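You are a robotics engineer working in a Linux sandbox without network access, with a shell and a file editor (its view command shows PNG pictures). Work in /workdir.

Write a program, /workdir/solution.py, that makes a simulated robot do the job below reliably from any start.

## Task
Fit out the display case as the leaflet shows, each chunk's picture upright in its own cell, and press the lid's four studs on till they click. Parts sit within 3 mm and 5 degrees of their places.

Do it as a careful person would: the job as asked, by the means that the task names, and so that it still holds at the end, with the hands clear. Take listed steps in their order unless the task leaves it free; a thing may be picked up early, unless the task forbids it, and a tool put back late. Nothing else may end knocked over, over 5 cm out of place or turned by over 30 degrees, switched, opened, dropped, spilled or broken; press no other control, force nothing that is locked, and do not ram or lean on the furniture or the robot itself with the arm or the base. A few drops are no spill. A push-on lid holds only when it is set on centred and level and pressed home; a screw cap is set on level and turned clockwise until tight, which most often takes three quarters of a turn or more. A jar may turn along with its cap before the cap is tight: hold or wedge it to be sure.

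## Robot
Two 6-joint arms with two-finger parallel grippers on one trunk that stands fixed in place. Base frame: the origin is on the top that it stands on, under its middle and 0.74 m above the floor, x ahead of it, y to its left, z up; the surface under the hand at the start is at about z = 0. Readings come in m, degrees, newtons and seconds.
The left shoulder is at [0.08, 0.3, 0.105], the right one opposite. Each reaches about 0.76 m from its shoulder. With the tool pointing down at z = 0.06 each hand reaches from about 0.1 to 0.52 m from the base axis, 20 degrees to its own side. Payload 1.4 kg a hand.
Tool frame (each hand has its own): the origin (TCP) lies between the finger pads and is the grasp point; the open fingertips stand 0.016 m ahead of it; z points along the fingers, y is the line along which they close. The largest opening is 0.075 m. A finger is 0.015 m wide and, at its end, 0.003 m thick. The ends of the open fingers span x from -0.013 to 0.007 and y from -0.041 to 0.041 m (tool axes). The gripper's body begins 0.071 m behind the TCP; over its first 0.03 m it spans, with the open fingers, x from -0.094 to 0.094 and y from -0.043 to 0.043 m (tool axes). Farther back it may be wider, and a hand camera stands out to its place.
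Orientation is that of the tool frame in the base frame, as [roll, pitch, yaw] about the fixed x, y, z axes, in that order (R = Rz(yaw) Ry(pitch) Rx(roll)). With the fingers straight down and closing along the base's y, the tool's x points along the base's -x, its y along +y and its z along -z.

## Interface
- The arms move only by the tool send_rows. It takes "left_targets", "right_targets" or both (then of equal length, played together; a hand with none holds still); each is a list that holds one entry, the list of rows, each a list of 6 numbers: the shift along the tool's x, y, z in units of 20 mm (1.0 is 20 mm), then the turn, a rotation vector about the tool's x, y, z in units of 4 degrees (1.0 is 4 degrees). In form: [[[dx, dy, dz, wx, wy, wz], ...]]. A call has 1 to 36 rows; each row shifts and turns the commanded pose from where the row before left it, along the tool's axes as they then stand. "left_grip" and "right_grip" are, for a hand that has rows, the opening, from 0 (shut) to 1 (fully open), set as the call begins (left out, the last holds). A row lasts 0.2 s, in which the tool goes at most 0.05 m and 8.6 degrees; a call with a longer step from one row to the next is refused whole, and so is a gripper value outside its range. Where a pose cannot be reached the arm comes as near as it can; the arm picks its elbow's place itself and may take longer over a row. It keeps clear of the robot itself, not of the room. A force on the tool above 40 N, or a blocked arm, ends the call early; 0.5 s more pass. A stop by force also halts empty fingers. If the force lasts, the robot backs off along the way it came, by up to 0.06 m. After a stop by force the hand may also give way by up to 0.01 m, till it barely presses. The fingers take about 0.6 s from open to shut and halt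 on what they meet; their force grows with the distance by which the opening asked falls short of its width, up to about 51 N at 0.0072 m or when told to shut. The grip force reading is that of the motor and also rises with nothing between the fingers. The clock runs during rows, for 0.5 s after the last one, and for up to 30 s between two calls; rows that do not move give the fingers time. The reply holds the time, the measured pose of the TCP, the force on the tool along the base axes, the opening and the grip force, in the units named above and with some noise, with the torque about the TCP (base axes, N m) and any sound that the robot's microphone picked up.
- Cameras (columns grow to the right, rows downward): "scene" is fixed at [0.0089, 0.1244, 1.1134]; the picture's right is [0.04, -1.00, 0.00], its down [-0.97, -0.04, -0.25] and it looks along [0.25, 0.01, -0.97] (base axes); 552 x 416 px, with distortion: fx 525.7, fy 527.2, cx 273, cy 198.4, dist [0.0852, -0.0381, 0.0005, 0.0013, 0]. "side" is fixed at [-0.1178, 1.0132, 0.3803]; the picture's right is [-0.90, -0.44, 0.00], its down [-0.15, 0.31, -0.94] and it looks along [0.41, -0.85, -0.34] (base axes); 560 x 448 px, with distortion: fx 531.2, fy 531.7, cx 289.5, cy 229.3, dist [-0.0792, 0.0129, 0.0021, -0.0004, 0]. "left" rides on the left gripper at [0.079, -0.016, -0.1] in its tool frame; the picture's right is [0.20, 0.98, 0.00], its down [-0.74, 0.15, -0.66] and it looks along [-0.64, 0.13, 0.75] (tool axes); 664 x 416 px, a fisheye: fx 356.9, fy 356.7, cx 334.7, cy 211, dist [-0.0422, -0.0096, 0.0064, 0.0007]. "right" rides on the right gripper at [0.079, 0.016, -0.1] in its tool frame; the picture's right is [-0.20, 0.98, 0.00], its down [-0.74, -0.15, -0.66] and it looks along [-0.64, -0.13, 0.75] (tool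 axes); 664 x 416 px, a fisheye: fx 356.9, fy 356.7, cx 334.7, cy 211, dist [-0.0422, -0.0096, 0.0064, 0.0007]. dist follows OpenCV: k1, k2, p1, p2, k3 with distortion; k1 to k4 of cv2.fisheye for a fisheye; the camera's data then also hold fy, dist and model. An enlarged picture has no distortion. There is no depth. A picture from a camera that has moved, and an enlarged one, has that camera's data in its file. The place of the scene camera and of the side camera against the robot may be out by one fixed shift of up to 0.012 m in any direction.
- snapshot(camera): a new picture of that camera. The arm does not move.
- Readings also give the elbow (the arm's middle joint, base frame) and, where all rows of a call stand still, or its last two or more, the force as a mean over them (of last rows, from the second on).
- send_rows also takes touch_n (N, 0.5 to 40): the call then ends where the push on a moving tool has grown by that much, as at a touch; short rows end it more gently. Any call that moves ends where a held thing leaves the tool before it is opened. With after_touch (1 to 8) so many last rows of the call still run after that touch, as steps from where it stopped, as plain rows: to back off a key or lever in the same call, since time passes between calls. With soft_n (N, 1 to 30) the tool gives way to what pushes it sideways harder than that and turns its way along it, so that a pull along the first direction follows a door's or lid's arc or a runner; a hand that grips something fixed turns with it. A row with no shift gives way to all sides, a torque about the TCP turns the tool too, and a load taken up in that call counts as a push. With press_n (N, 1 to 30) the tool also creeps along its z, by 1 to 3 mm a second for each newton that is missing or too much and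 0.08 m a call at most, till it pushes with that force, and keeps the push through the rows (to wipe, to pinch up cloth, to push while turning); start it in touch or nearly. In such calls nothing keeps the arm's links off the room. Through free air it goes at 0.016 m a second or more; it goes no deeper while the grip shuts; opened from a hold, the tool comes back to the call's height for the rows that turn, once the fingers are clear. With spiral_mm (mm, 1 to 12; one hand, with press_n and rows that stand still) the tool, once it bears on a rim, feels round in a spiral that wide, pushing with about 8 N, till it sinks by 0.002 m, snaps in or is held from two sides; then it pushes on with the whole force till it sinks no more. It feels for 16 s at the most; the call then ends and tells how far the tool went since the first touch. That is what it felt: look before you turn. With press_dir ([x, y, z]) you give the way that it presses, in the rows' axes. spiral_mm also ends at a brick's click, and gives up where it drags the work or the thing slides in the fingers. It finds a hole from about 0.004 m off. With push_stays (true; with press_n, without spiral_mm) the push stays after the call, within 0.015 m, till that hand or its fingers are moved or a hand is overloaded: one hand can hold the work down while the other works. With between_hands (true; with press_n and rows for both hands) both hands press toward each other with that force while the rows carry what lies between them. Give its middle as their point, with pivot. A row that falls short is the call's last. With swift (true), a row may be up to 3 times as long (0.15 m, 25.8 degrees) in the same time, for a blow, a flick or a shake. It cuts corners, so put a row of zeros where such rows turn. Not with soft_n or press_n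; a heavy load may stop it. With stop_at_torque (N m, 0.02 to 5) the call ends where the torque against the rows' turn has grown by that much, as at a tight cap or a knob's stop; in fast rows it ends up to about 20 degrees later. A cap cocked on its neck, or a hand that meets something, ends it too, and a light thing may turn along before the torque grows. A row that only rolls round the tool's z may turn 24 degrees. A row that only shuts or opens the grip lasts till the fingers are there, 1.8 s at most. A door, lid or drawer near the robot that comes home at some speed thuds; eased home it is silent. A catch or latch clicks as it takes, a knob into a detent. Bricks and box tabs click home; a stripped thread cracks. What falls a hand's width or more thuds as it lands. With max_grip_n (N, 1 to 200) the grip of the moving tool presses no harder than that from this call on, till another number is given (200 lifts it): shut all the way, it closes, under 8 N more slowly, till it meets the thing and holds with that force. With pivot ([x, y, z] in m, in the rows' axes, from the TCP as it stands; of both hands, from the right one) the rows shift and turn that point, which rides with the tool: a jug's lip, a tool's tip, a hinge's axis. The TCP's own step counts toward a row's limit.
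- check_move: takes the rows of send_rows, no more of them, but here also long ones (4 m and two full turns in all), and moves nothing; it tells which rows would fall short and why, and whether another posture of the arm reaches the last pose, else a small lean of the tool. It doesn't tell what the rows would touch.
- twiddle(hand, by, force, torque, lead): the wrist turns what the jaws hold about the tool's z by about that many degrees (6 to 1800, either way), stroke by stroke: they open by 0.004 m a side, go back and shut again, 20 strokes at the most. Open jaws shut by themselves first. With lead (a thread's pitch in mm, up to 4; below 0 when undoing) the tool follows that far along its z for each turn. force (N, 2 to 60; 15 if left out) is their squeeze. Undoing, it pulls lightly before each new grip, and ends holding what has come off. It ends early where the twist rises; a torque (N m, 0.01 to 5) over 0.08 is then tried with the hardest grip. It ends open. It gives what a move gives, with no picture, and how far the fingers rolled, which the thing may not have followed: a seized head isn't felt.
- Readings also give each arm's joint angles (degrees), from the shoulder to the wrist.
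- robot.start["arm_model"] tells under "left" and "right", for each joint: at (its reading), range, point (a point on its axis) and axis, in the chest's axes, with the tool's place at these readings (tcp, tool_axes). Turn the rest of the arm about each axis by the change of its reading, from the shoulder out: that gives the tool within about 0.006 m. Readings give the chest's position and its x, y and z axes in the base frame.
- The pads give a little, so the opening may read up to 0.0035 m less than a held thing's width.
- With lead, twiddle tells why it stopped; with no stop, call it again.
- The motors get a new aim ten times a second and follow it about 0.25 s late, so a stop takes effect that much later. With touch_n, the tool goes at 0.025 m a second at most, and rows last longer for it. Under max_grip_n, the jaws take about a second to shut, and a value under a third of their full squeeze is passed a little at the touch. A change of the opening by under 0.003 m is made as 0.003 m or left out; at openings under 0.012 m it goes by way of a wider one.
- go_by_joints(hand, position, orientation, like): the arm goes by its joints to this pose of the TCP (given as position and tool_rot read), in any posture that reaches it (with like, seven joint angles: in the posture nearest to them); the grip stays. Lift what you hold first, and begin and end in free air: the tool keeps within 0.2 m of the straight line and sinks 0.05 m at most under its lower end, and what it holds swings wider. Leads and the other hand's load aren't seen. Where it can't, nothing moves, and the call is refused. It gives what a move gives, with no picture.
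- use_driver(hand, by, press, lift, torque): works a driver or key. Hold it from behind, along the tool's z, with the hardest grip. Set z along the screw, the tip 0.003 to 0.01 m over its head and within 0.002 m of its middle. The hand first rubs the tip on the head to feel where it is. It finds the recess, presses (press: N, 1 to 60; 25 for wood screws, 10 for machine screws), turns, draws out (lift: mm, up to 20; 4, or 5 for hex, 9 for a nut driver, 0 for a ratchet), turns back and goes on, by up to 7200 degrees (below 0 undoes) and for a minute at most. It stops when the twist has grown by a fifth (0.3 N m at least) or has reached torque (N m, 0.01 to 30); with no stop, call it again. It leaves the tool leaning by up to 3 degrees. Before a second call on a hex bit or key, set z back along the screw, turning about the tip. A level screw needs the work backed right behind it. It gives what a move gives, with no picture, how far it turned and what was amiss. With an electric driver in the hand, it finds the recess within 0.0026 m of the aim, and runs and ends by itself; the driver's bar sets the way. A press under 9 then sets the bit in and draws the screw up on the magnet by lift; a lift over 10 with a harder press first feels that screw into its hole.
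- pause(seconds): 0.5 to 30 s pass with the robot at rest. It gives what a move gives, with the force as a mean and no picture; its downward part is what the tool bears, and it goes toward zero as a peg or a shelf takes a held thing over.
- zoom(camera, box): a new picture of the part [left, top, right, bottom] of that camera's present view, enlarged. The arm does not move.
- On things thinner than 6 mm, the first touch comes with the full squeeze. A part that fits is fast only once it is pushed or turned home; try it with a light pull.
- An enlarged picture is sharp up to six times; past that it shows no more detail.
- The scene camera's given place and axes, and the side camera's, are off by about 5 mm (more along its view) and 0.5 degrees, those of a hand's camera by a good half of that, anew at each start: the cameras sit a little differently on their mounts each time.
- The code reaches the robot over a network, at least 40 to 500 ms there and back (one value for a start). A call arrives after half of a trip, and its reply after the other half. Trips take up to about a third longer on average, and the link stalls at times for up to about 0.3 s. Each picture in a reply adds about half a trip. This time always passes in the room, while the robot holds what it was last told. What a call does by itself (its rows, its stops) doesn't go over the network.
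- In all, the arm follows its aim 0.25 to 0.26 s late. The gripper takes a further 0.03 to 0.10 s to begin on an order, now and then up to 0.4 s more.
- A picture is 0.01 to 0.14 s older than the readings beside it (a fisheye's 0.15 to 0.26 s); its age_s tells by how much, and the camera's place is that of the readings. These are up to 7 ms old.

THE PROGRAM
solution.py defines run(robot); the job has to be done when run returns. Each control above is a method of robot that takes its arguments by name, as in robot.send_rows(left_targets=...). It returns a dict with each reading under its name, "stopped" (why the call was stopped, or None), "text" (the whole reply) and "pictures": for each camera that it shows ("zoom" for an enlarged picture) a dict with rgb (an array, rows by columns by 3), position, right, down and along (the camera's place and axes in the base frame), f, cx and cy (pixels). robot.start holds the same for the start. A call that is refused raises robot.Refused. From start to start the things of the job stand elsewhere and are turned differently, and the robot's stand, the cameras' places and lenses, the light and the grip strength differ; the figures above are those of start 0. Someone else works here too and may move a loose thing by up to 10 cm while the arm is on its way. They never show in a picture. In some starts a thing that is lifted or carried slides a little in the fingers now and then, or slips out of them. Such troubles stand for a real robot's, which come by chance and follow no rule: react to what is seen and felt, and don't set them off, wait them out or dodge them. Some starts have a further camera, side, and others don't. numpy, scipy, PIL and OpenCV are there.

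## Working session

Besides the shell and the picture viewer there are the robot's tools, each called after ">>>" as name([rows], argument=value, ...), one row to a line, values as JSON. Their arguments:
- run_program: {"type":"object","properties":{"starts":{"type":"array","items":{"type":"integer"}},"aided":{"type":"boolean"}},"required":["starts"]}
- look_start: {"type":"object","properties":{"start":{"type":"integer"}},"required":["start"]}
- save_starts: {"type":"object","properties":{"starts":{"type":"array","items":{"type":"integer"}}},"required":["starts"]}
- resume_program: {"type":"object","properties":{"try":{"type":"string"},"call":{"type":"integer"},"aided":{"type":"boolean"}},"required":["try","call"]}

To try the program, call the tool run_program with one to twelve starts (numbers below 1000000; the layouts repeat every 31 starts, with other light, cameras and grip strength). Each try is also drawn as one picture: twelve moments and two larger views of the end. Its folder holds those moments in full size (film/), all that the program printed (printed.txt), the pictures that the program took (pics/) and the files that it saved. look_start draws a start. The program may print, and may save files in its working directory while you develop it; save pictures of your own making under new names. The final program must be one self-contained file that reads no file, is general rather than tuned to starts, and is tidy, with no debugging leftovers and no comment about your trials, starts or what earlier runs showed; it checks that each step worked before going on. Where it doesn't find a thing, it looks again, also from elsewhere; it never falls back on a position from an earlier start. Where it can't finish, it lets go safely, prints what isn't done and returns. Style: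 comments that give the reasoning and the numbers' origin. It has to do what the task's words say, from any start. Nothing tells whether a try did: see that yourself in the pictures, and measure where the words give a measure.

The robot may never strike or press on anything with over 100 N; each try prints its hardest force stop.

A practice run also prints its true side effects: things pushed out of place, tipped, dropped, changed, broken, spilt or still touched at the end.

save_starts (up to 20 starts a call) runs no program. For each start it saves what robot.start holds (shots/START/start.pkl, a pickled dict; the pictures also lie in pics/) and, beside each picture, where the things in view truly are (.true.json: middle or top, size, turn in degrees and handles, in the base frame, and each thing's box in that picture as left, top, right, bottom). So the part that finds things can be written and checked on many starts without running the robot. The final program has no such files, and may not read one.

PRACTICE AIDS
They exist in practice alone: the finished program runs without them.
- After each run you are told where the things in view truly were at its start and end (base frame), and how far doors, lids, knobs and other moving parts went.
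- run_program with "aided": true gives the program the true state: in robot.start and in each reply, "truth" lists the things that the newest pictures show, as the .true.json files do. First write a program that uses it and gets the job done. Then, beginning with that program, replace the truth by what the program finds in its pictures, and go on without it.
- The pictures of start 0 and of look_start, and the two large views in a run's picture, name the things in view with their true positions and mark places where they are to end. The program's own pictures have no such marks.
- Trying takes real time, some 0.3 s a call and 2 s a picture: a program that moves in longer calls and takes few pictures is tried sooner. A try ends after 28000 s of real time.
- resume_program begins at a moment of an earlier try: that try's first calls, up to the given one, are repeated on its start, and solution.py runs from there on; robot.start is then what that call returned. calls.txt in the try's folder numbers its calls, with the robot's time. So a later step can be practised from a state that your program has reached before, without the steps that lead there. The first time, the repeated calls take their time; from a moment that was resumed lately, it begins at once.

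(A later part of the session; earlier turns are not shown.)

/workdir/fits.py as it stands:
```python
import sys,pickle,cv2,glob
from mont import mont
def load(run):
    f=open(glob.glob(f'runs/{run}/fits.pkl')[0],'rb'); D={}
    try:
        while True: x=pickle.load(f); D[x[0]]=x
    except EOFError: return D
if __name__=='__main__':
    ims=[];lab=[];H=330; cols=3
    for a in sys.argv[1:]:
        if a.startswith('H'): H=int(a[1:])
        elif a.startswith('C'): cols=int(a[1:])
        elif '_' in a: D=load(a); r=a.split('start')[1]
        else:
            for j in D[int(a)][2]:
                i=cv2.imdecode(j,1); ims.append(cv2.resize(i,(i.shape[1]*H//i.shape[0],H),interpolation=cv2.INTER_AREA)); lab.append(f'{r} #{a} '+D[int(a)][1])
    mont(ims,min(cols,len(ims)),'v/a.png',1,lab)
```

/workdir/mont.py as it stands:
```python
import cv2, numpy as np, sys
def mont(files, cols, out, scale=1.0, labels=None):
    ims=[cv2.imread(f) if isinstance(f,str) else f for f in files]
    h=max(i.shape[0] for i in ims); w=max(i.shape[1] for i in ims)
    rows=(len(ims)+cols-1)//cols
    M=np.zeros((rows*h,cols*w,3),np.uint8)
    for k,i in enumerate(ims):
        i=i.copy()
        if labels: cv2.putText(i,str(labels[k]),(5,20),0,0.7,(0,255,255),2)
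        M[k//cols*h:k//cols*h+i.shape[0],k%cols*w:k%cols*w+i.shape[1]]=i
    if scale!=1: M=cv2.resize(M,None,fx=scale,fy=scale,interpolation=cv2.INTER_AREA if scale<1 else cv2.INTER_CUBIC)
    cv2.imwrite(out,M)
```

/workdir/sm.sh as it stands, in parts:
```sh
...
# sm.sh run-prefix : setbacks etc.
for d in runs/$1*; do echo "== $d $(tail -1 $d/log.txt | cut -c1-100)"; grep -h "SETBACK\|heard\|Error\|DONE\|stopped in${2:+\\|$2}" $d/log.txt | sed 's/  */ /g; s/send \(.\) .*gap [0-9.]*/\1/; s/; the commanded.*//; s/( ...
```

```bash
cd /workdir && ls runs/037_start85 runs/037_start85/film | head -40; grep -l "truly" -r runs/037_start85 --include=*.txt --include=*.json | head; grep -h -A1 "LEFT.*chunk.*TRUE" runs/03[3-7]*/log.txt | awk '/LEFT/{l=$0;next} !/SETBACK/&&l{print l} {l=""}' | sed 's/.*TRUE \[//; s/\]//' | awk '{e=sqrt($1*$1+$2*$2); h[int(e*4)]++; if(($5>2||$5<-2))y++} END{for(k=0;k<16;k++)printf "%.2f:%d ",k/4,h[k]; print "yaw>2:",y}'; for s in 79 81; do echo == $s; grep -B75 "lid did not go" runs/037_start$s/log.txt | sed 's/  */ /g; s/ sd .*//' | grep "wiggle\|LEFT\|grip\|press_n\|line up\|fit.*lid\|in hand" | cut -c1-130; done
```

```text
runs/037_start85:
calls.txt
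film
film.png
fits.pkl
log.txt
meas.pkl
over.pkl
pics
printed.txt
solution.py
state1.pkl
state2.pkl
state3.pkl
state4.pkl

runs/037_start85/film:
00_0s.png
01_62s.png
02_117s.png
03_179s.png
04_260s.png
05_364s.png
06_456s.png
07_627s.png
08_864s.png
09_1074s.png
10_1255s.png
11_1364s.png
0.00:21 0.25:24 0.50:54 0.75:45 1.00:62 1.25:59 1.50:30 1.75:12 2.00:21 2.25:7 2.50:4 2.75:1 3.00:0 3.25:0 3.50:0 3.75:0 yaw>2: 
== 79
 780 339 fit#222 lid right 1 share 0.71 n 114 d [ 1.78 -0.45 -1.5 -1.22 -0.79 1. ]
 780 339 in hand lid [ 3.26 -0.44 23.96 -1.8 -165.64 -1.12]
 784 341 fit#224 lid right 1 share 0.77 n 126 d [ 0.18 0.01 -0.19 -0.29 -0.07 -0.01]
 784 341 in hand lid [ 3.17 -0.43 24.14 -1.83 -165.7 -1.36]
 784 341 line up [ 1.74 0.2 16.31 -0.22 -0.08 0.21] 2.0145099243728812
 787 343 fit#226 lid right 1 share 0.75 n 125 d [ 0.19 -0.01 -0.1 -0.16 -0.06 0.04]
 787 343 in hand lid [ 3.04 -0.43 24.25 -1.88 -165.75 -1.46]
 787 343 line up [ 0.35 -0.92 17.46 -0.09 0.04 0.17] 1.361162282664821
 807 346 send r 21 {'press_n': 4} [ 300.4 -153.3 69.6] F [0.29, 0.22, 3.36] gap 0.0211 
 808 347 fit#228 lid right 1 share 0.77 n 126 d [ 0.02 -0.12 0.25 -0.41 -0.56 -0.06]
 808 347 in hand lid [ 2.92 -0.51 24.08 -1.86 -166.23 -1.72]
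 808 347 after wiggle [ 1.28 -1.53 10.12 -0.92 -0.82 -0.06]
 811 349 fit#230 lid right 1 share 0.75 n 123 d [ 0.11 -0.03 -0.03 -0.36 -0.21 0.02]
 811 349 in hand lid [ 2.81 -0.52 24.15 -1.91 -166.41 -1.94]
 814 351 fit#232 lid right 1 share 0.75 n 123 d [-0.02 -0.05 -0.01 -0.17 -0. 0.02]
 814 351 in hand lid [ 2.83 -0.56 24.16 -1.95 -166.42 -2.04]
 814 351 line up [-0.67 0.55 18.44 -0. 0.12 -0.03] 0.7139143207914589
 835 354 send r 21 {'press_n': 4} [ 301.7 -153.1 64.7] F [-0.97, -0.12, 2.39] gap 0.0211 
 836 355 fit#234 lid right 1 share 0.76 n 123 d [ 0.68 -0.02 0.08 -0.23 -2.7 -0.14]
 836 355 in hand lid [ 2.12 -0.56 24.28 -1.86 -168.66 -2.22]
 836 355 after wiggle [ 2.12 -2.5 5.27 -0.46 -2.49 0.12]
 840 357 fit#236 lid right 1 share 0.74 n 119 d [ 0.36 0.01 -0.14 -0.31 -0.69 0.03]
 840 357 in hand lid [ 1.81 -0.55 24.47 -1.93 -169.25 -2.4 ]
 844 359 fit#238 lid right 1 share 0.74 n 119 d [-0.02 -0.03 0.03 -0.13 -0.15 0.04]
 844 359 in hand lid [ 1.81 -0.56 24.46 -1.99 -169.37 -2.47]
 844 359 line up [ 0.34 -0.18 18.99 -0.13 0.01 -0.09] 0.4665382722987832
 867 362 send r 21 {'press_n': 4} [ 301.3 -154.3 69.1] F [0.21, 0.25, 3.29] gap 0.0211 
 868 363 fit#240 lid right 1 share 0.78 n 124 d [-0.11 -0.1 0.27 -0.27 -0.86 -0.03]
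 868 363 in hand lid [ 1.79 -0.62 24.27 -2. -170.07 -2.64]
 868 363 after wiggle [-0.07 -2.66 9.99 -0.87 -0.75 0.02]
 870 365 fit#242 lid right 1 share 0.72 n 114 d [ 0.15 -0.04 -0.06 -0.26 -0.2 0.02]
 870 365 in hand lid [ 1.65 -0.64 24.36 -2.05 -170.26 -2.79]
 874 367 fit#244 lid right 1 share 0.75 n 119 d [ 0.03 -0.06 0.02 -0.13 -0.11 0.04]
 874 367 in hand lid [ 1.61 -0.68 24.35 -2.11 -170.35 -2.87]
 874 367 line up [ 1.14 0.64 18.34 -0.11 -0.29 -0.02] 1.1710151417728132
 899 370 send r 21 {'press_n': 4} [ 302.7 -154.4 68.8] F [-1.32, -0.36, 1.8] gap 0.0211 
 900 371 fit#246 lid right 1 share 0.78 n 122 d [ 0.37 -0.06 -0.03 -0.14 -1.03 -0.07]
 900 371 in hand lid [ 1.26 -0.71 24.43 -2.06 -171.21 -2.98]
 900 371 after wiggle [ 0.06 -4.25 9.72 -1.2 -0.98 -0.23]
 904 373 fit#248 lid right 1 share 0.73 n 115 d [ 0.11 0.01 -0.08 -0.17 -0.22 -0.02]
 904 373 in hand lid [ 1.16 -0.71 24.53 -2.06 -171.41 -3.08]
 910 377 in hand lid [ 1.07 -0.77 24.62 -2.11 -171.48 -3.15]
 910 377 line up [-0.47 -0.05 18.19 0.08 0.07 0.36] 1.0059385321922187
 929 380 send r 21 {'press_n': 4} [ 301.3 -153.5 69. ] F [-0.28, 0.64, 2.71] gap 0.0211 
 930 381 fit#254 lid right 1 share 0.75 n 116 d [ 0.18 -0.06 0.11 -0.17 -1.08 -0.17]
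 930 381 in hand lid [ 0.85 -0.8 24.58 -1.97 -172.4 -3.28]
 930 381 after wiggle [ 1.4 -2.47 9.94 -0.77 -0.93 -0.16]
 933 383 fit#256 lid right 1 share 0.69 n 107 d [ 0.25 -0.02 -0.09 -0.2 -0.21 -0.05]
 933 383 in hand lid [ 0.62 -0.81 24.69 -1.94 -172.6 -3.4 ]
 937 385 fit#258 lid right 1 share 0.69 n 108 d [-0.03 -0.02 -0.03 -0.12 -0.07 0.01]
 937 385 in hand lid [ 0.64 -0.82 24.73 -1.96 -172.66 -3.48]
 937 385 line up [-0.16 0.88 19.54 0.17 -0.22 0.07] 1.048651364705541
 959 388 send r 21 {'press_n': 4} [ 302.3 -154.9 68.8] F [-0.76, 0.35, 1.97] gap 0.0214 
 960 389 fit#260 lid right 1 share 0.75 n 116 d [ 0.28 -0.05 0.13 -0.21 -1.5 -0.23]
 960 389 in hand lid [ 0.3 -0.85 24.69 -1.77 -173.94 -3.64]
 960 389 after wiggle [ 0.48 -3.44 9.84 -0.85 -1.09 -0.19]
 963 391 fit#262 lid right 1 share 0.69 n 107 d [ 0.06 -0.06 0. -0.13 -0.31 -0.07]
 963 391 in hand lid [ 0.23 -0.89 24.71 -1.71 -174.21 -3.74]
 967 393 fit#264 lid right 1 share 0.71 n 110 d [ 0.03 -0.01 -0.07 -0.15 -0.01 -0.08]
 967 393 in hand lid [ 0.19 -0.9 24.79 -1.63 -174.24 -3.83]
 967 393 line up [ 1.59 0.76 18.6 -0.11 -0.43 0.23] 1.8944302346068087
 971 395 fit#266 lid right 1 share 0.71 n 110 d [ 0.02 0.01 -0.02 -0.11 0.01 -0.03]
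 971 395 in hand lid [ 0.16 -0.89 24.83 -1.61 -174.25 -3.89]
 971 395 line up [-0.87 -0.06 16.72 0.18 0.09 -0.14] 1.0542312666547426
 994 398 send r 21 {'press_n': 4} [ 301.3 -153.1 68.4] F [0.05, 0.93, 1.96] gap 0.0211 
 995 399 fit#268 lid right 1 share 0.73 n 111 d [ 0.6 0.13 -0.34 0.14 -1.39 -0.12]
 995 399 in hand lid [ -0.34 -0.81 25.14 -1.5 -175.4 -3.84]
 995 399 after wiggle [ 3.09 -2.47 8.99 -0.73 -1.8 0.11]
 999 401 fit#270 lid right 1 share 0.67 n 102 d [ 0.3 0.01 -0.18 0.08 -0.29 -0.01]
 999 401 in hand lid [ -0.57 -0.8 25.27 -1.48 -175.65 -3.8 ]
1002 403 fit#272 lid right 1 share 0.70 n 106 d [ 0.03 -0. -0.06 0.07 -0.11 0.01]
1002 403 in hand lid [ -0.58 -0.8 25.3 -1.49 -175.72 -3.76]
1002 403 line up [-1.54 0.12 18.14 -0.11 0.3 -0.29] 1.918284411190574
1006 405 fit#274 lid right 1 share 0.70 n 106 d [-0.05 0.06 0.02 0.05 0.01 -0.01]
1006 405 in hand lid [ -0.54 -0.76 25.3 -1.48 -175.71 -3.73]
1006 405 line up [ 0.26 -0.11 18.65 0.22 -0.11 -0.15] 0.5230675082804476
1028 408 send r 21 {'press_n': 4} [ 302.1 -157.3 68.5] F [-0.19, 1.12, 2.21] gap 0.0211 
1029 409 fit#276 lid right 1 share 0.73 n 109 d [ 0.22 -0.1 0.62 -0.18 -2.14 -0.29]
1029 409 in hand lid [ -0.93 -0.82 24.87 -1.22 -177.52 -3.89]
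1029 409 after wiggle [-1.96 -3.81 9.64 -1. -1.19 -0.23]
1033 411 fit#278 lid right 1 share 0.70 n 103 d [ 0.03 -0.06 0.1 -0.12 -0.44 -0.06]
1033 411 in hand lid [ -0.99 -0.85 24.8 -1.17 -177.89 -3.97]
== 81
1048 391 fit#305 lid right 1 share 0.87 n 87 d [-0.02 0.05 -0.02 -0. -0.09 -0.01]
1048 391 in hand lid [ 3.56 -0.04 25.39 -117.54 -111.8 26.72]
1048 391 line up [ 0.23 -1.04 17.58 0.12 -0.03 -0.26] 1.7179015528819146
1052 393 fit#307 lid right 1 share 0.87 n 88 d [ 0.06 0.2 0.09 -0.01 -0.15 0.2 ]
1052 393 in hand lid [ 3.67 -0.01 25.27 -117.68 -111.73 26.82]
1052 393 line up [-0.76 0.2 16.3 0.05 0. 0.12] 0.917825817157214
1075 396 send r 21 {'press_n': 4} [275. 163.1 77.1] F [-0.57, -0.99, 1.66] gap 0.0211 
1077 397 fit#310 lid right 1 share 0.84 n 79 d [ 0.04 1.17 -0.04 4.02 -0.4 0.01]
1077 397 in hand lid [ 4.73 -0.02 24.87 -115.66 -109.81 29.96]
1077 397 after wiggle [ 1.7 1.38 4.31 3.07 -0.76 0.06]
1080 399 fit#312 lid right 1 share 0.92 n 91 d [-0.1 -0.26 -0.15 0.82 -0.17 -0.04]
1080 399 in hand lid [ 4.66 -0.07 25.01 -115.24 -109.45 30.6 ]
1085 401 fit#315 lid right 1 share 0.92 n 93 d [-0.01 -0.07 -0.05 0.17 -0.1 -0.02]
1085 401 in hand lid [ 4.64 -0.08 25.06 -115.16 -109.39 30.75]
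1085 401 line up [-0.38 2.07 15.18 0.74 -0.24 -0.09] 2.3057508767984625
1089 403 fit#318 lid right 1 share 0.93 n 93 d [-0.05 -0.12 -0.05 0.03 -0.04 0. ]
1089 403 in hand lid [ 4.58 -0.1 25.12 -115.15 -109.38 30.78]
1089 403 line up [ 0.86 1.05 14.65 0.55 -0.21 -0.16] 1.4554729796984605
1093 405 fit#320 lid right 1 share 0.91 n 80 d [-0.02 -0.27 -0.11 -0.03 -0.03 -0. ]
1093 405 in hand lid [ 4.44 -0.1 25.28 -115.17 -109.4 30.76]
1093 405 line up [ 0.66 -0.36 18.64 -0.18 0.26 0.02] 0.7731538003151687
1116 408 send r 21 {'press_n': 4} [276. 166. 83.1] F [-0.64, -1.14, -0.15] gap 0.0211 
1117 409 fit#323 lid right 1 share 0.88 n 78 d [ 0.04 0.25 -0.08 0.78 -0.3 -0.08]
1117 409 in hand lid [ 4.68 -0.08 25.25 -114.75 -109.09 31.43]
1117 409 after wiggle [-0.06 -4.47 9.15 -0.84 -0.54 0.28]
1120 411 fit#325 lid right 1 share 0.85 n 76 d [ 0.08 -0.31 -0.08 0.19 -0.17 -0.05]
1120 411 in hand lid [ 4.5 -0.01 25.42 -114.65 -109.05 31.62]
1125 413 fit#328 lid right 1 share 0.88 n 91 d [-0.03 0.21 0.05 0.03 -0.08 -0.03]
1125 413 in hand lid [ 4.62 -0.04 25.31 -114.62 -109.05 31.66]
1125 413 line up [ 0.47 2.54 14.33 0.71 -0.02 0.18] 3.013250807950063
1130 415 fit#330 lid right 1 share 0.90 n 78 d [-0.04 -0.11 -0.05 -0. -0.05 -0.03]
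1130 415 in hand lid [ 4.57 -0.06 25.37 -114.6 -109.07 31.67]
1130 415 line up [-0.25 -0.71 18.36 -0.12 0.03 0.07] 0.9003089526555819
1152 418 send r 21 {'press_n': 4} [273.8 162.1 78.7] F [-1.2, -2.53, 0.27] gap 0.0211 
1153 419 fit#333 lid right 1 share 0.85 n 87 d [ 0.05 0.63 -0.17 2.93 -0.29 -0.16]
1153 419 in hand lid [ 5.22 -0.05 25.2 -113.02 -107.71 33.83]
1153 419 after wiggle [ 2.6 -0.15 5.23 1.96 -0.58 0.21]
1156 421 fit#335 lid right 1 share 0.89 n 78 d [ 0.16 0.52 0.29 0.67 -0.4 0.73]
1156 421 in hand lid [ 5.49 0.04 24.72 -113.19 -107.05 34.67]
1200 435 after wiggle [ 2.62 -5.16 9.47 -0.75 -0.63 -0.38]
1204 437 fit#349 lid right 1 share 0.89 n 77 d [ 0.09 0.2 0.11 0.21 -0.3 0.21]
1204 437 in hand lid [ 6.03 0.23 24.23 -113.11 -105.96 36.23]
1208 439 fit#351 lid right 1 share 0.94 n 75 d [-0.03 -0.32 -0.13 0.04 -0.21 0.27]
1208 439 in hand lid [ 5.9 0.23 24.42 -113.26 -105.84 36.39]
1208 439 line up [ 0.91 0.47 15.87 0.27 0.07 0.5 ] 1.7821567102305758
1212 441 fit#353 lid right 1 share 0.88 n 72 d [ 0.01 -0. -0. -0.01 -0.09 0.1 ]
1212 441 in hand lid [ 5.9 0.24 24.42 -113.33 -105.81 36.44]
1212 441 line up [ 0.29 0.75 16.91 0. -0.1 -0.17] 1.1930898590650356
1236 444 send r 21 {'press_n': 4} [272.7 164.7 84.2] F [0.35, 0.26, 2.32] gap 0.0214 
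1237 445 fit#356 lid right 1 share 0.92 n 76 d [ 0. 0.42 0.02 0.92 -0.27 0.03]
1237 445 in hand lid [ 6.21 0.21 24.22 -112.86 -105.35 37.19]
1237 445 after wiggle [ 2.64 -4.1 9.64 -0.74 -0.83 0.35]
1241 447 fit#358 lid right 1 share 0.85 n 70 d [ 0.08 -0.27 -0.08 0.17 -0.2 0.14]
1241 447 in hand lid [ 6.07 0.29 24.38 -112.87 -105.24 37.41]
1245 449 fit#361 lid right 1 share 0.90 n 73 d [-0.05 -0.36 -0.12 0.03 -0.1 0.06]
1245 449 in hand lid [ 5.9 0.28 24.59 -112.9 -105.22 37.46]
1245 449 line up [ 1.73 2.08 15.3 0.82 -0.13 0.4 ] 3.1360693628652014
1250 451 fit#363 lid right 1 share 0.89 n 74 d [ 0.06 -0.11 -0.06 0.01 -0.06 0.12]
1250 451 in hand lid [ 5.86 0.33 24.67 -112.97 -105.17 37.52]
1250 451 line up [-0.43 -0.42 17.69 -0.07 0.01 -0.04] 0.5259834532145985
1272 454 send r 21 {'press_n': 4} [272.6 164.5 83.9] F [0.71, -0.35, 2.26] gap 0.0214 
1273 455 fit#366 lid right 1 share 0.90 n 73 d [-0.05 0.38 -0. 1.03 -0.25 -0.04]
1273 455 in hand lid [ 6.15 0.27 24.5 -112.4 -104.68 38.31]
1273 455 after wiggle [ 2.57 -4.62 9.52 -0.79 -0.92 -0.04]
1277 457 fit#368 lid right 1 share 0.90 n 73 d [ 0. -0.22 -0.05 0.18 -0.15 0.03]
1277 457 in hand lid [ 6.04 0.29 24.63 -112.34 -104.6 38.49]
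1280 459 fit#370 lid right 1 share 0.88 n 73 d [-0.07 -0.21 -0.08 0.01 -0.07 0.08]
1281 459 in hand lid [ 5.95 0.26 24.76 -112.38 -104.57 38.52]
1281 459 line up [ 0.67 0.57 16.94 0.32 0.4 0.41] 1.651435984206126
1284 461 fit#372 lid right 1 share 0.86 n 70 d [ 0.03 -0.1 -0.04 -0. -0.04 0.06]
1284 461 in hand lid [ 5.91 0.28 24.82 -112.42 -104.55 38.55]
1284 461 line up [-0.26 0.74 17.8 -0.03 -0.08 0.15] 1.145134044755386
1307 464 send r 21 {'press_n': 4} [273.2 165.7 84.7] F [-0.13, -1.07, 3.81] gap 0.0214 
1308 465 fit#375 lid right 1 share 0.84 n 67 d [-0.04 0.43 0.19 0.13 0.07 -0.01]
1308 465 in hand lid [ 6.1 0.22 24.5 -112.33 -104.47 38.61]
1308 465 after wiggle [ 1.83 -6.55 9.74 -1.45 -0.74 0.02]
1311 467 fit#377 lid right 1 share 0.82 n 69 d [ 0.03 0.35 0.1 0.02 0.1 -0.13]
1311 467 in hand lid [ 6.26 0.22 24.31 -112.24 -104.5 38.56]
```

```bash
cd /workdir && for d in runs/03[3467]*; do echo -n "$(basename $d | sed 's/start//') "; awk '/plan lid/{f=1} /LEFT lid/{exit} f&&/after wiggle/{n++} END{printf "%d | ", n}' $d/log.txt; done; echo; for s in 79 81; do echo == $s; awk '/plan lid/{f=1} /LEFT lid/{print; exit} f&&/shallow|plan|after wig|SETB/' runs/037_start$s/log.txt | sed 's/  */ /g' | cut -c1-120; done; sed -n 95,160p src/40_models.py
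```

```text
033_19 0 | 033_47 1 | 033_48 1 | 033_51 0 | 033_52 1 | 033_54 1 | 033_55 1 | 033_57 1 | 033_58 1 | 033_6 1 | 033_60 1 | 033_61 1 | 034_19 3 | 034_51 1 | 034_62 1 | 034_63 1 | 034_64 0 | 034_65 1 | 034_66 1 | 034_67 1 | 034_68 1 | 034_69 1 | 034_70 1 | 034_71 2 | 036_64 0 | 036_71 0 | 036_72 0 | 036_73 0 | 036_74 0 | 036_75 0 | 036_76 0 | 036_77 0 | 037_73 1 | 037_76 0 | 037_77 1 | 037_78 1 | 037_79 9 | 037_80 1 | 037_81 9 | 037_82 1 | 037_83 1 | 037_84 1 | 037_85 2 | 037_86 1 | 
== 79
 763 329 plan lid at [ 0.53 -0.41 -0. ] taking 0.59 direct 0.84 right tilt 15 None
 800 345 shallow [ 1.15 -0.54 9.44 -0.68 -0.34 0.07]
 808 347 after wiggle [ 1.28 -1.53 10.12 -0.92 -0.82 -0.06]
 828 353 shallow [ 0.42 -1.96 5.85 -0.29 0.1 0.19]
 836 355 after wiggle [ 2.12 -2.5 5.27 -0.46 -2.49 0.12]
 858 361 shallow [ 0.18 -2.42 9.22 -0.89 -0.14 0.1 ]
 868 363 after wiggle [-0.07 -2.66 9.99 -0.87 -0.75 0.02]
 892 369 shallow [-1. -3.89 8.99 -1.25 0.38 -0.09]
 900 371 after wiggle [ 0.06 -4.25 9.72 -1.2 -0.98 -0.23]
 904 373 SETBACK#2 the lid did not go down into its seat @ install place slot_in
 922 379 shallow [ 0.09 -1.87 8.93 -0.64 -0.2 -0.28]
 930 381 after wiggle [ 1.4 -2.47 9.94 -0.77 -0.93 -0.16]
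 951 387 shallow [-0.27 -2.87 9.09 -0.81 0.2 -0.19]
 960 389 after wiggle [ 0.48 -3.44 9.84 -0.85 -1.09 -0.19]
 986 397 shallow [ 1.71 -2.77 8.88 -0.84 -0.39 0.03]
 995 399 after wiggle [ 3.09 -2.47 8.99 -0.73 -1.8 0.11]
1021 407 shallow [-2. -2.99 8.68 -0.94 0.9 -0.15]
1029 409 after wiggle [-1.96 -3.81 9.64 -1. -1.19 -0.23]
1033 411 SETBACK#3 the lid did not go down into its seat @ install place slot_in
1045 417 plan lid at [ 0.32 -0.46 0. ] taking 0.00 direct 0.00 right tilt 0 None
1084 435 shallow [-0.02 0.43 6.16 0.01 0.04 -0.05]
1098 437 after wiggle [-0.11 -0.02 -0.15 -0.61 0.23 -0.21]
1120 443 LEFT lid [ 0. 0. 11.5 0. 0. 0. ] max 11.5 TRUE [ 0. 1. 12.5] yaw 0 tilt 0
== 81
 990 368 plan lid at [ 0.58 -0.21 -0. ] taking 1.30 direct 1.94 right tilt 25 None
1030 385 shallow [ 1.22 -0.5 8.42 -0.5 -0.27 0.49]
1039 387 after wiggle [ 0.57 -1.2 9.16 -0.33 -0.5 0.79]
1068 395 shallow [ 1.66 1.95 7.17 0.01 -0.6 -0.29]
1077 397 after wiggle [ 1.7 1.38 4.31 3.07 -0.76 0.06]
1107 407 shallow [ 0.53 -3.43 8.86 -0.99 -0.51 0.14]
1117 409 after wiggle [-0.06 -4.47 9.15 -0.84 -0.54 0.28]
1143 417 shallow [ 2.66 1.27 6.87 0.15 -0.47 -0.22]
1153 419 after wiggle [ 2.6 -0.15 5.23 1.96 -0.58 0.21]
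1156 421 SETBACK#1 the lid did not go down into its seat @ install place slot_in
1190 433 shallow [ 3.39 -2.43 9.19 -0.82 -0.77 -0.4 ]
1200 435 after wiggle [ 2.62 -5.16 9.47 -0.75 -0.63 -0.38]
1227 443 shallow [ 3.16 -2.19 9.37 -0.76 -0.67 0.02]
1237 445 after wiggle [ 2.64 -4.1 9.64 -0.74 -0.83 0.35]
1264 453 shallow [ 3.64 -3.27 9.48 -1.02 -0.69 0.01]
1273 455 after wiggle [ 2.57 -4.62 9.52 -0.79 -0.92 -0.04]
1299 463 shallow [ 1.22 -4.92 9.83 -1.11 -0.72 -0.2 ]
1308 465 after wiggle [ 1.83 -6.55 9.74 -1.45 -0.74 0.02]
1311 467 SETBACK#2 the lid did not go down into its seat @ install place slot_in
1325 474 plan lid at [ 0.33 -0.07 0. ] taking 0.09 direct 0.12 left tilt 5 None
1359 490 shallow [ 0.59 0.13 6.81 -0.13 -0.12 -0.08]
1371 492 after wiggle [ 0.64 0.12 0.49 -0.41 0.15 -0.11]
1393 498 LEFT lid [-0. -0. 11.5 0. 0. 0. ] max 11.5 TRUE [ 1. -0.2 12.5] yaw 0 tilt 0
        # In a close-up, the rings where its slope changes show well inside that outline.
        X, at, normal = edge_pixels(picture, T, self.edges)
        keep = np.array([cv2.pointPolygonTest(np.float32(uv[around]), point, True) > 14 for point in at.tolist()])
        keep &= picture.inside(at) & (cast([(self, T)] + list(others), unit(X))[0] > np.linalg.norm(X, axis=1) - 0.5 * MM)
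        return tuple(map(np.vstack, zip(found, (self.edges[keep, :3], normal[keep], 0 * X[keep]))))


class Lid(Shape):
    """The clear sheet with its knob. The sheet hides nothing; it makes what lies behind it paler and bluer."""

    HAZE = np.array([0.06, 0.15, 0.10])

    def __init__(self):
        sheet = box((-149, 149), (-75, 75), (0, 3)), SHEET
        self.sheet, self.knob = Shape([sheet]), Turned([(8, 3), (10.8, 11), (10.8, 23)])
        super().__init__([sheet, (box((-9, 9), (-9, 9), (3, 23)), BRASS)], [loop(rectangle(0.149, 0.075, LID_THICKNESS))])

    def cast(self, T, rays):
        return self.knob.cast(T, rays)

    def outline(self, picture, T, others):
        edges, outward = self.edges.copy(), np.cross(self.edges[:, 3:], UP)
        edges[((inverse(T)[:3, 3] - edges[:, :3]) * outward).sum(1) > 0, 2] = 0     # near sides end at their foot
        X, uv, normal = edge_pixels(picture, T, edges)
        out = picture.project(carry(T, edges[:, :3] + MM * outward)) - uv
        normal *= -np.sign((out * normal).sum(1, keepdims=True))
        distance, behind, _ = cast([(self, T)] + list(others), unit(X))
        keep = picture.inside(uv) & (distance > np.linalg.norm(X, axis=1)) & (behind == MAT)
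        for side in -4, 4:
            keep &= cast(others, picture.rays(uv + side * normal))[1] == MAT
        sheet = edges[keep, :3], normal[keep], np.tile(self.HAZE, (keep.sum(), 1))
        return tuple(map(np.vstack, zip(sheet, self.knob.outline(picture, T, [*others, (self.sheet, T)]))))


SYMBOL_Y, BAR_Y = 1.8, -10.6        # mm; a chunk's picture is a symbol with a bar under it


def ring(n, radii):
    angles, r = np.arange(n) * 2 * np.pi / n, np.resize(radii, n)
    return np.c_[r * np.sin(angles), SYMBOL_Y + r * np.cos(angles)]


def mirrored(half):
    return np.vstack([half, np.array(half)[::-1] * [-1, 1]])


# Each chunk's paint and the outline of its symbol (mm; +y is up in its picture), in the
# leaflet's order: back row from left to right, then front row, as seen from the nameplate.
CHUNKS = {
    "red": ((185, 45, 35), mirrored([(0, 6.2), (1.3, 9.1), (5, 10.3), (8.4, 8.8), (9.9, 5.4), (8.3, 1.6),
                                     (1.7, -4.4), (0, -7)])),
    "yellow": ((205, 160, 28), ring(22, [9.4, 6])),
    "blue": ((40, 72, 140), mirrored([(0, 8.1), (2.5, 1.2), (3.9, 1.2), (6.3, 8.7), (8.4, 2.2), (9.7, 0.4),
                                      (9.6, -4.5)])),
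    "pink": ((225, 125, 145), ring(32, [8.6])),
    "green": ((42, 103, 42), ring(50, [9.7, 9.4, 8.8, 7.7, 6.4, 5, 6.4, 7.7, 8.8, 9.4])),
    "black": ((52, 43, 42), [(3.9, 11), (-6.5, 0.4), (-0.6, 0.2), (-3.5, -7.5), (6.8, 3.8), (1.1, 4)]),
    "orange": ((190, 90, 22), mirrored([(0, 11.4), (8, 2.4), (3.2, 2.6), (3.5, -7.3)])),
    "purple": ((100, 45, 118), ring(10, [9.7, 4.4])),
}


class Chunk(Shape):
    """A lump of stone. Its outline is irregular, so it is known by the picture on its flat top."""

    HALF, FINE = 15, 10         # the drawing reaches 15 mm each way, with 10 pixels to the millimetre
```

```bash
cd /workdir && for d in runs/0[23]*; do [ -f $d/log.txt ] && awk -v d=$(basename $d | sed 's/start//') '/plan lid/{f=1; if(!n){t=$0; sub(/.*tilt /,"",t); sub(/ .*/,"",t)}} /LEFT lid/{exit} f&&/after wiggle/{n++} END{if(n)print t, n, d}' $d/log.txt; done | sort -n | awk '{if($1!=p)printf "\ntilt %s: ",$1; p=$1; if($2>1)printf "%s(%s) ",$2,$3; else printf "1 "}'; echo; sed -n '/^class LidPart/,/^class Stud/p' src/80_parts.py; sed -n '/^class Lie/,/^class Tipped/p' src/80_parts.py
```

```text
1 1 1 1 1 1 1 1 1 1 
tilt 5: 1 1 1 1 1 1 1 1 1 1 1 2(034_71) 
tilt 10: 1 1 2(027_23) 
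tilt 15: 1 9(037_79) 
tilt 20: 1 1 1 1 1 1 1 1 1 1 1 1 
tilt 25: 1 1 1 1 1 1 1 1 1 1 1 1 1 1 12(035_19) 2(032_6) 3(022_19) 3(028_6) 3(034_19) 9(037_81) 
tilt 30: 1 1 1 1 1 1 1 1 1 1 1 1 1 1 2(028_10) 2(032_1) 3(028_7) 
tilt 35: 1 1 1 1 2(027_28) 2(037_85) 
class LidPart(Part):
    stencil, level, reach, pitch, enough, depth = staticmethod(brass_stencil), 0.0135, 0.024, 2 * MM, 0.4, 0.03
    least = 60
    upright = Lie(LID, (0.017, 0.024), 0.04, *grip_set([(yaw, 0) for yaw in range(0, 360, 30)], range(-10, 41, 5), 7))

    def guesses(self, picture, area):
        for knob in super().guesses(picture, area):
            yaw, haze = lid_yaw(picture, knob[:3, 3])
            if haze > 0.2:
                yield knob @ standing(0, 0, yaw)

    fallen_spots = guesses

    def lies_at(self, spot):
        return [(spot, self.upright, 3 * DEG)]


class Stud(RoundPart):
class Lie:
    """A way in which a part may lie: turned by R and showing this shape. grips are tool poses in the part's frame,
    width is the range of what the fingers then close on, and opening what they come with."""

    def __init__(self, shape, width, opening, grips, costs, R=np.eye(3)):
        self.shape, self.width, self.opening, self.costs, self.T = shape, width, opening, costs, shape.resting(R)
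        self.grips = inverse(self.T) @ grips


class Tipped(Lie):
```

```bash
cd /workdir && f(){ grep -B$3 -A$4 "$2" runs/037_start$1/log.txt | sed 's/  */ /g; s/ sd .*//; s/ F \[.*//' | cut -c1-135; echo ======; }; f 80 "SETBACK#3" 3 8; f 86 "SETBACK#1" 5 3;  f 86 "SETBACK#2" 9 3; f 86 "SETBACK#3" 4 3; f 85 "SETBACK#4" 12 2; f 84 "SETBACK#9" 12 2; f 80 "SETBACK#1" 4 8
```

```text
1199 456 send l 6 {} [400.8 26.7 98.6]
1204 457 send l 19 {} [308.1 343.8 176.8]
1207 458 send r 16 {'right_grip': 1.0} [275.9 53.9 142.4]
1208 459 SETBACK#3 no hand can reach the stud 4 @ install place fetch drag_clear
1210 460 send r 16 {} [ 311.5 -298.2 182.8]
1213 462 send l 16 {'left_grip': 1.0} [228.2 83.7 131.1]
1217 464 send l 16 {} [305.4 345. 173.5]
1219 465 send r 16 {'right_grip': 1.0} [229.2 -80.2 134.6]
1222 467 send r 15 {} [ 311.2 -299.8 181.6]
1226 468 send l 29 {'left_grip': 1.0} [226.5 100. 176.6]
1233 479 fit#286 stud 4 scene 1 share 0.38 n 13 d [-0.98 -3.11 -0.01 0. 0. -0.07]
1234 479 fit#287 stud 4 scene 1 share 0.16 n 10 d [ 0.67 4.04 -0.01 -0. -0. 0.05]
======
1049 401 send l 8 {} [252.6 225.1 39.6]
1049 402 fit#282 stud 1 left 1 share 0.00 n 0 d [ 0.48 -0.06 0.2 -0.02 -0.08 -0.03]
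1049 402 fit#283 stud 1 left 1 share 0.00 n 0 d [ 1.32 2.48 0.22 0.05 -0.1 -0.11]
1049 402 fit#284 stud 1 left 1 share 0.95 n 37 d [-0.53 -0.88 0.08 -0.01 0.04 -0.24]
1049 402 fit#285 stud 1 left 1 share 0.98 n 40 d [-0.81 1.22 0.02 0.01 0.01 0.06]
1049 402 SETBACK#1 the stud 1 was not where it had been @ install place fetch take sight_part sight expect
1051 403 send l 9 {} [254.1 223.9 102.3]
1051 403 plan stud 1 at [ 0.3 0.26 -0. ] taking 0.00 direct 0.00 left tilt 0 None
1052 404 send l 5 {'left_grip': 0.43} [313. 249.8 104.1]
======
1271 489 fit#334 stud 3 right 1 share 0.32 n 9 d [10.68 -3.93 -0. -0. 0. -0.01]
1271 489 fit#335 stud 3 right 1 share 0.50 n 14 d [ 2.59 7.26 0.04 0.02 0.01 -0.11]
1275 490 send r 30 {'right_grip': 1.0} [ 294.6 -414.6 177.6]
1276 491 fit#336 stud 3 right 1 share 0.40 n 29 d [-6.82 -4.68 -0.04 0.01 0.01 0. ]
1276 491 fit#337 stud 3 right 1 share 0.37 n 17 d [10.24 4.93 0.02 0.01 0. 0.01]
1279 492 send r 22 {} [ 311.4 -342.1 183.4]
1281 493 send l 23 {'left_grip': 1.0} [293.1 345.4 134.9]
1282 494 fit#338 stud 3 left 1 share 0.95 n 59 d [-1.19 -0.87 -0.88 0.04 -0.14 -0.38]
1282 494 fit#339 stud 3 left 1 share 0.44 n 23 d [ 1.43 -7.01 -0.04 0.01 0. -0.01]
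1282 494 SETBACK#2 the stud 3 was not where it had been @ install place fetch take sight_part sight
1284 494 plan stud 3 at [ 0.12 0.24 -0. ] taking 0.53 direct 8.23 left tilt 15 [0.15 0.11]
1288 495 send l 17 {'left_grip': 0.43} [147.5 231. 100. ]
1289 496 fit#340 stud 3 left 1 share 0.85 n 56 d [ 1.68 -1.71 -1.18 -0.06 -0.39 0.65]
======
1465 553 send r 7 {'press_n': 10.71} [ 419. -141.8 71. ]
1471 554 send r 7 {'press_n': 3.83} [ 419.4 -142.3 71.7]
1473 555 send r 6 {} [ 419.6 -143.1 98. ]
1477 556 send r 29 {'right_grip': 1.0} [ 453.8 -159.9 141.1]
1478 557 SETBACK#3 no hand can reach the stud 4 @ install place fetch drag_clear
1479 558 send l 9 {} [260.6 463.5 186. ]
1481 559 send r 18 {} [ 308.6 -338.5 181.2]
1481 560 fit#368 stud 4 scene 1 share 0.22 n 13 d [ 7.43 -2.24 0. -0. 0. -0.04]
======
1674 609 fit#395 stud 4 left 1 share 0.12 n 9 d [ 9.86 1.57 -0. 0.01 0.01 -0.01]
1676 610 send l 15 {'left_grip': 1.0} [474.6 332.3 171.8]
1677 611 fit#396 stud 4 left 1 share 0.09 n 4 d [ 3.43 0.86 -0.03 -0. 0. -0.03]
1681 621 fit#397 stud 4 scene 1 share 0.17 n 11 d [ 1.63 4.46 -0.01 -0. -0. 0.01]
1681 621 fit#398 stud 4 scene 1 share 0.17 n 11 d [-0.04 4.51 -0.01 -0. 0. -0. ]
1681 621 fit#399 stud 4 scene 1 share 0.40 n 26 d [ 4.36 1.49 -0.02 -0. 0. -0.04]
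1681 621 fit#400 stud 4 scene 1 share 0.17 n 11 d [ 1.29 6.03 -0.02 -0. -0. 0.01]
1681 621 fit#401 stud 4 scene 1 share 0.17 n 11 d [ 0.19 6.17 -0.02 -0. 0. -0. ]
1681 621 fit#402 stud 4 scene 1 share 0.17 n 11 d [ 0.12 4.67 -0.01 -0. 0. -0.01]
1683 622 send l 10 {'left_grip': 1.0} [345.8 131.9 174.1]
1684 623 fit#403 stud 4 left 1 share 0.95 n 63 d [-2.09 1.48 -1.29 -0.19 -0.11 -0.11]
1684 623 fit#404 stud 4 left 1 share 0.27 n 11 d [5.56 0.11 0.01 0. 0. 0.02]
1684 623 SETBACK#4 the stud 4 was not where it had been @ install place fetch take sight_part sight
1684 623 plan stud 4 at [ 0.16 0.35 -0. ] taking 0.05 direct 0.05 left tilt 0 None
1689 624 send l 34 {'left_grip': 0.43} [166.1 339.4 106.9]
======
1704 636 fit#442 stud 4 left 1 share 0.61 n 21 d [-9.5 2.34 0.08 -0.03 -0.02 -0.01]
1704 636 fit#443 stud 4 left 1 share 0.08 n 3 d [ 0.45 3.36 -0.09 -0.01 -0.01 0.01]
1704 636 fit#444 stud 4 left 1 share 0.18 n 9 d [ 6.16 -0.45 -0.1 0.01 0.02 0.01]
1704 636 fit#445 stud 4 left 1 share 0.47 n 33 d [ 2.95 -2.29 0.1 0. 0.03 -0.04]
1706 637 send l 21 {} [301.9 342.6 158.8]
1709 638 send r 22 {'right_grip': 1.0} [ 289.9 -416. 174.6]
1710 639 fit#446 stud 4 right 1 share 0.31 n 10 d [12.62 -1.03 0.13 -0.01 -0. -0. ]
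1710 639 fit#447 stud 4 right 1 share 0.37 n 8 d [-2.83 8.23 0.01 -0.01 0.01 0.01]
1713 640 send r 22 {} [ 307.8 -337.7 172.2]
1716 641 send l 23 {'left_grip': 1.0} [383.5 355.4 170.8]
1717 642 fit#448 stud 4 left 1 share 0.86 n 57 d [ 0.45 -0.01 -2.49 -0.25 0.17 0.15]
1717 642 fit#449 stud 4 left 1 share 0.70 n 27 d [-4.59 -5.4 -0.18 -0.01 -0.04 -0.04]
1717 642 SETBACK#9 the stud 4 was not where it had been @ install place fetch take sight_part sight
1717 642 plan stud 4 at [ 0.42 0.37 -0. ] taking 0.00 direct 0.00 left tilt 0 None
1722 643 send l 35 {'left_grip': 0.43} [414.3 371.4 104.9]
======
 508 158 send r 4 {} [ 83.2 116.7 28.2]
 508 158 at grasp [ 0.93 -0.6 0.69 -0.03 -0.45 0.12]
 510 159 send r 5 {'right_grip': 0.0} [ 83.1 118. 28.3]
 513 160 send r 11 {} [122.5 101.8 99.5]
 521 160 SETBACK#1 no room to fold the left arm @ install place bring may_go make_way park
 528 160 SETBACK#2 no room to fold the left arm @ install place bring may_go make_way park
 549 161 send r 32 {} [180.6 1.8 100.7]
 550 162 fit#109 yellow chunk right 1 share 0.68 n 2285 d [-0.74 -2.03 0.41 0.55 0.87 -0.03]
 550 162 in hand yellow chunk [ 4.64 -0.64 19.98 -109.93 -109.89 29.75]
 555 163 send r 14 {} [211.1 -14. 27.7]
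 557 164 send r 7 {'press_n': 2} [211.4 -14.6 23.7]
 558 165 send r 5 {'right_grip': 0.69} [213. -10.4 24.2]
 560 166 send r 11 {} [181.6 4.1 98.4]
======
```

```bash
cd /workdir && cat t9.py; sed -n '/^class Stud/,$p' src/80_parts.py; export OMP_NUM_THREADS=1; python t9.py 80 84 85 86 76 73; for s in 80 84 85 86; do grep "fit.*stud" runs/037_start$s/log.txt | awk '$2<40{printf "%s%s:%s/%s ",$5,substr($6,1,1),$9,$11}'; echo; done
```

```text
from f3 import *
def one(s):
    S=[]
    def tr2(kind,*a):
        if kind=='fit' and a[0].name.startswith('stud'): S.append((a[0].name,a[4].share,a[4].count))
    import f3; f3.tr=tr2
    job,miss=f3.mkjob(s); m=job.m; m.T=job.cameras['scene'].T; out=[]
    for t in job.studs:
        sh=max([x[1:] for x in S if x[0]==t.name and x[2]>=20] or [(0,0)])
        if t.known:
            uv=m.pixel(carry(t.T,8*MM*UP)); im=cv2.getRectSubPix((255*(m.rgb[...,::-1]/255)**0.75).astype('uint8'),(64,64),tuple(map(float,uv)))
            out.append((sh[0],s,cv2.resize(im,(128,128),interpolation=cv2.INTER_CUBIC),t.T[:2,3]))
    return s,miss,out
if __name__=='__main__':
    from multiprocessing import Pool
    cv2.setNumThreads(1); A=[]
    for s,miss,out in Pool(2).imap(one,map(int,sys.argv[1:])):
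        A+=out
        if miss: print(s,miss)
    A.sort(key=lambda a:a[0]); pickle.dump(A,open('/tmp/A.pkl','wb')); A=A[:56]
    mont([a[2] for a in A],8,'v/a.png',1,['%d %.2f'%(a[1],a[0]) for a in A])
class Stud(RoundPart):
    stencil, level, reach, pitch, enough, depth = staticmethod(brass_stencil), 0.008, 0.024, 2 * MM, 0.45, 0.02
    upright = Lie(STUD, (0.012, 0.018), 0.032, *grip_set([(yaw, 0) for yaw in range(0, 360, 15)], range(-30, 56, 5), 4))
    on_side, on_head = (Tipped(STUD, angle, (0.012, 0.018), 0.032) for angle in (90, 180))
    cornered = Cornered(STUD, (0.012, 0.022), 0.025)

    @property
    def seats(self):
        return [self.seat @ standing(0, 0, yaw * DEG) for yaw in range(0, 360, 15)]

    def could_be(self, picture, T, others):
        """So small an outline also fits many a corner of other things, but a stud is brassy and stands by itself."""
        brassy = brass_like(tint(picture.sample(picture.pixel(carry(T, STUD.spread_points(0.6, 4 * MM)))))).mean()
        alone = all(shape.clearance(place, carry(T, STUD.middle[None]))[0] > 0 for shape, place in others)
        return brassy > 0.2 and (alone or self.handled)


80 ['stud 4']
84 ['stud 4']
85 ['green chunk', 'stud 4']
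86 ['stud 3', 'stud 4']
76 ['stud 4']
73 ['red chunk', 'yellow chunk', 'blue chunk', 'pink chunk', 'green chunk', 'black chunk', 'purple chunk']
1s:0.92/61 1s:0.97/64 2s:0.92/61 2s:0.86/57 3s:0.86/57 3s:0.38/14 4s:0.38/14 4s:0.22/14 4s:0.02/1 4s:0.02/0 4s:0.16/10 4s:0.02/1 4r:0.40/28 4r:0.67/21 
1s:0.95/63 1s:0.77/51 2s:0.77/51 2s:0.91/60 3s:0.77/51 3s:0.21/14 4s:0.18/12 4s:0.50/28 4s:0.00/0 4s:0.00/0 4s:0.00/0 4s:0.00/0 4l:1.00/62 4l:0.74/31 
1s:0.80/53 1s:0.94/62 2s:0.80/53 2s:1.00/66 3s:0.80/53 3s:0.15/9 4s:0.15/9 4s:0.15/10 4s:0.17/11 4s:0.17/11 4s:0.17/11 4s:0.15/10 4l:0.98/46 4l:0.92/61 
1s:0.92/61 1s:0.97/64 2s:0.92/61 2s:0.09/3 3s:0.09/3 3s:0.05/2 3s:0.07/3 3s:0.03/1 3s:0.06/2 3s:0.04/1 4s:0.09/3 4s:0.05/2 4s:0.07/3 4s:0.03/1 4s:0.06/2 4s:0.04/1 3r:0.62/29 3r:0.62/27 4r:0.59/26 4r:0.51/36 4r:0.60/30 4r:0.33/24 
```

View /workdir/v/a.png

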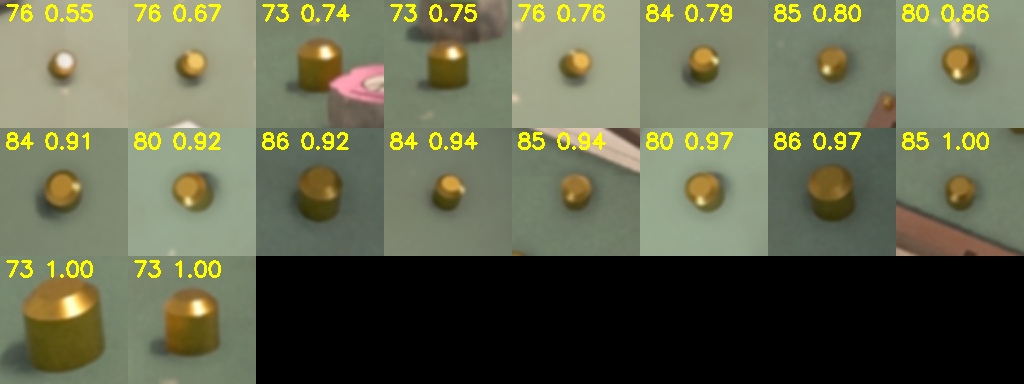

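```bash
cd /workdir && A=""; for s in 80 84 85 86; do A="$A 037_start$s $(grep "fit.*stud . [lr]" runs/037_start$s/log.txt | awk '$2<40 && $9>0.5{sub(/fit#/,"",$3); printf "%s ",$3}')"; done; echo $A; python fits.py H250 C4 $A
```

```text
037_start80 29 037_start84 33 34 037_start85 27 28 037_start86 39 40 41 42 43
```

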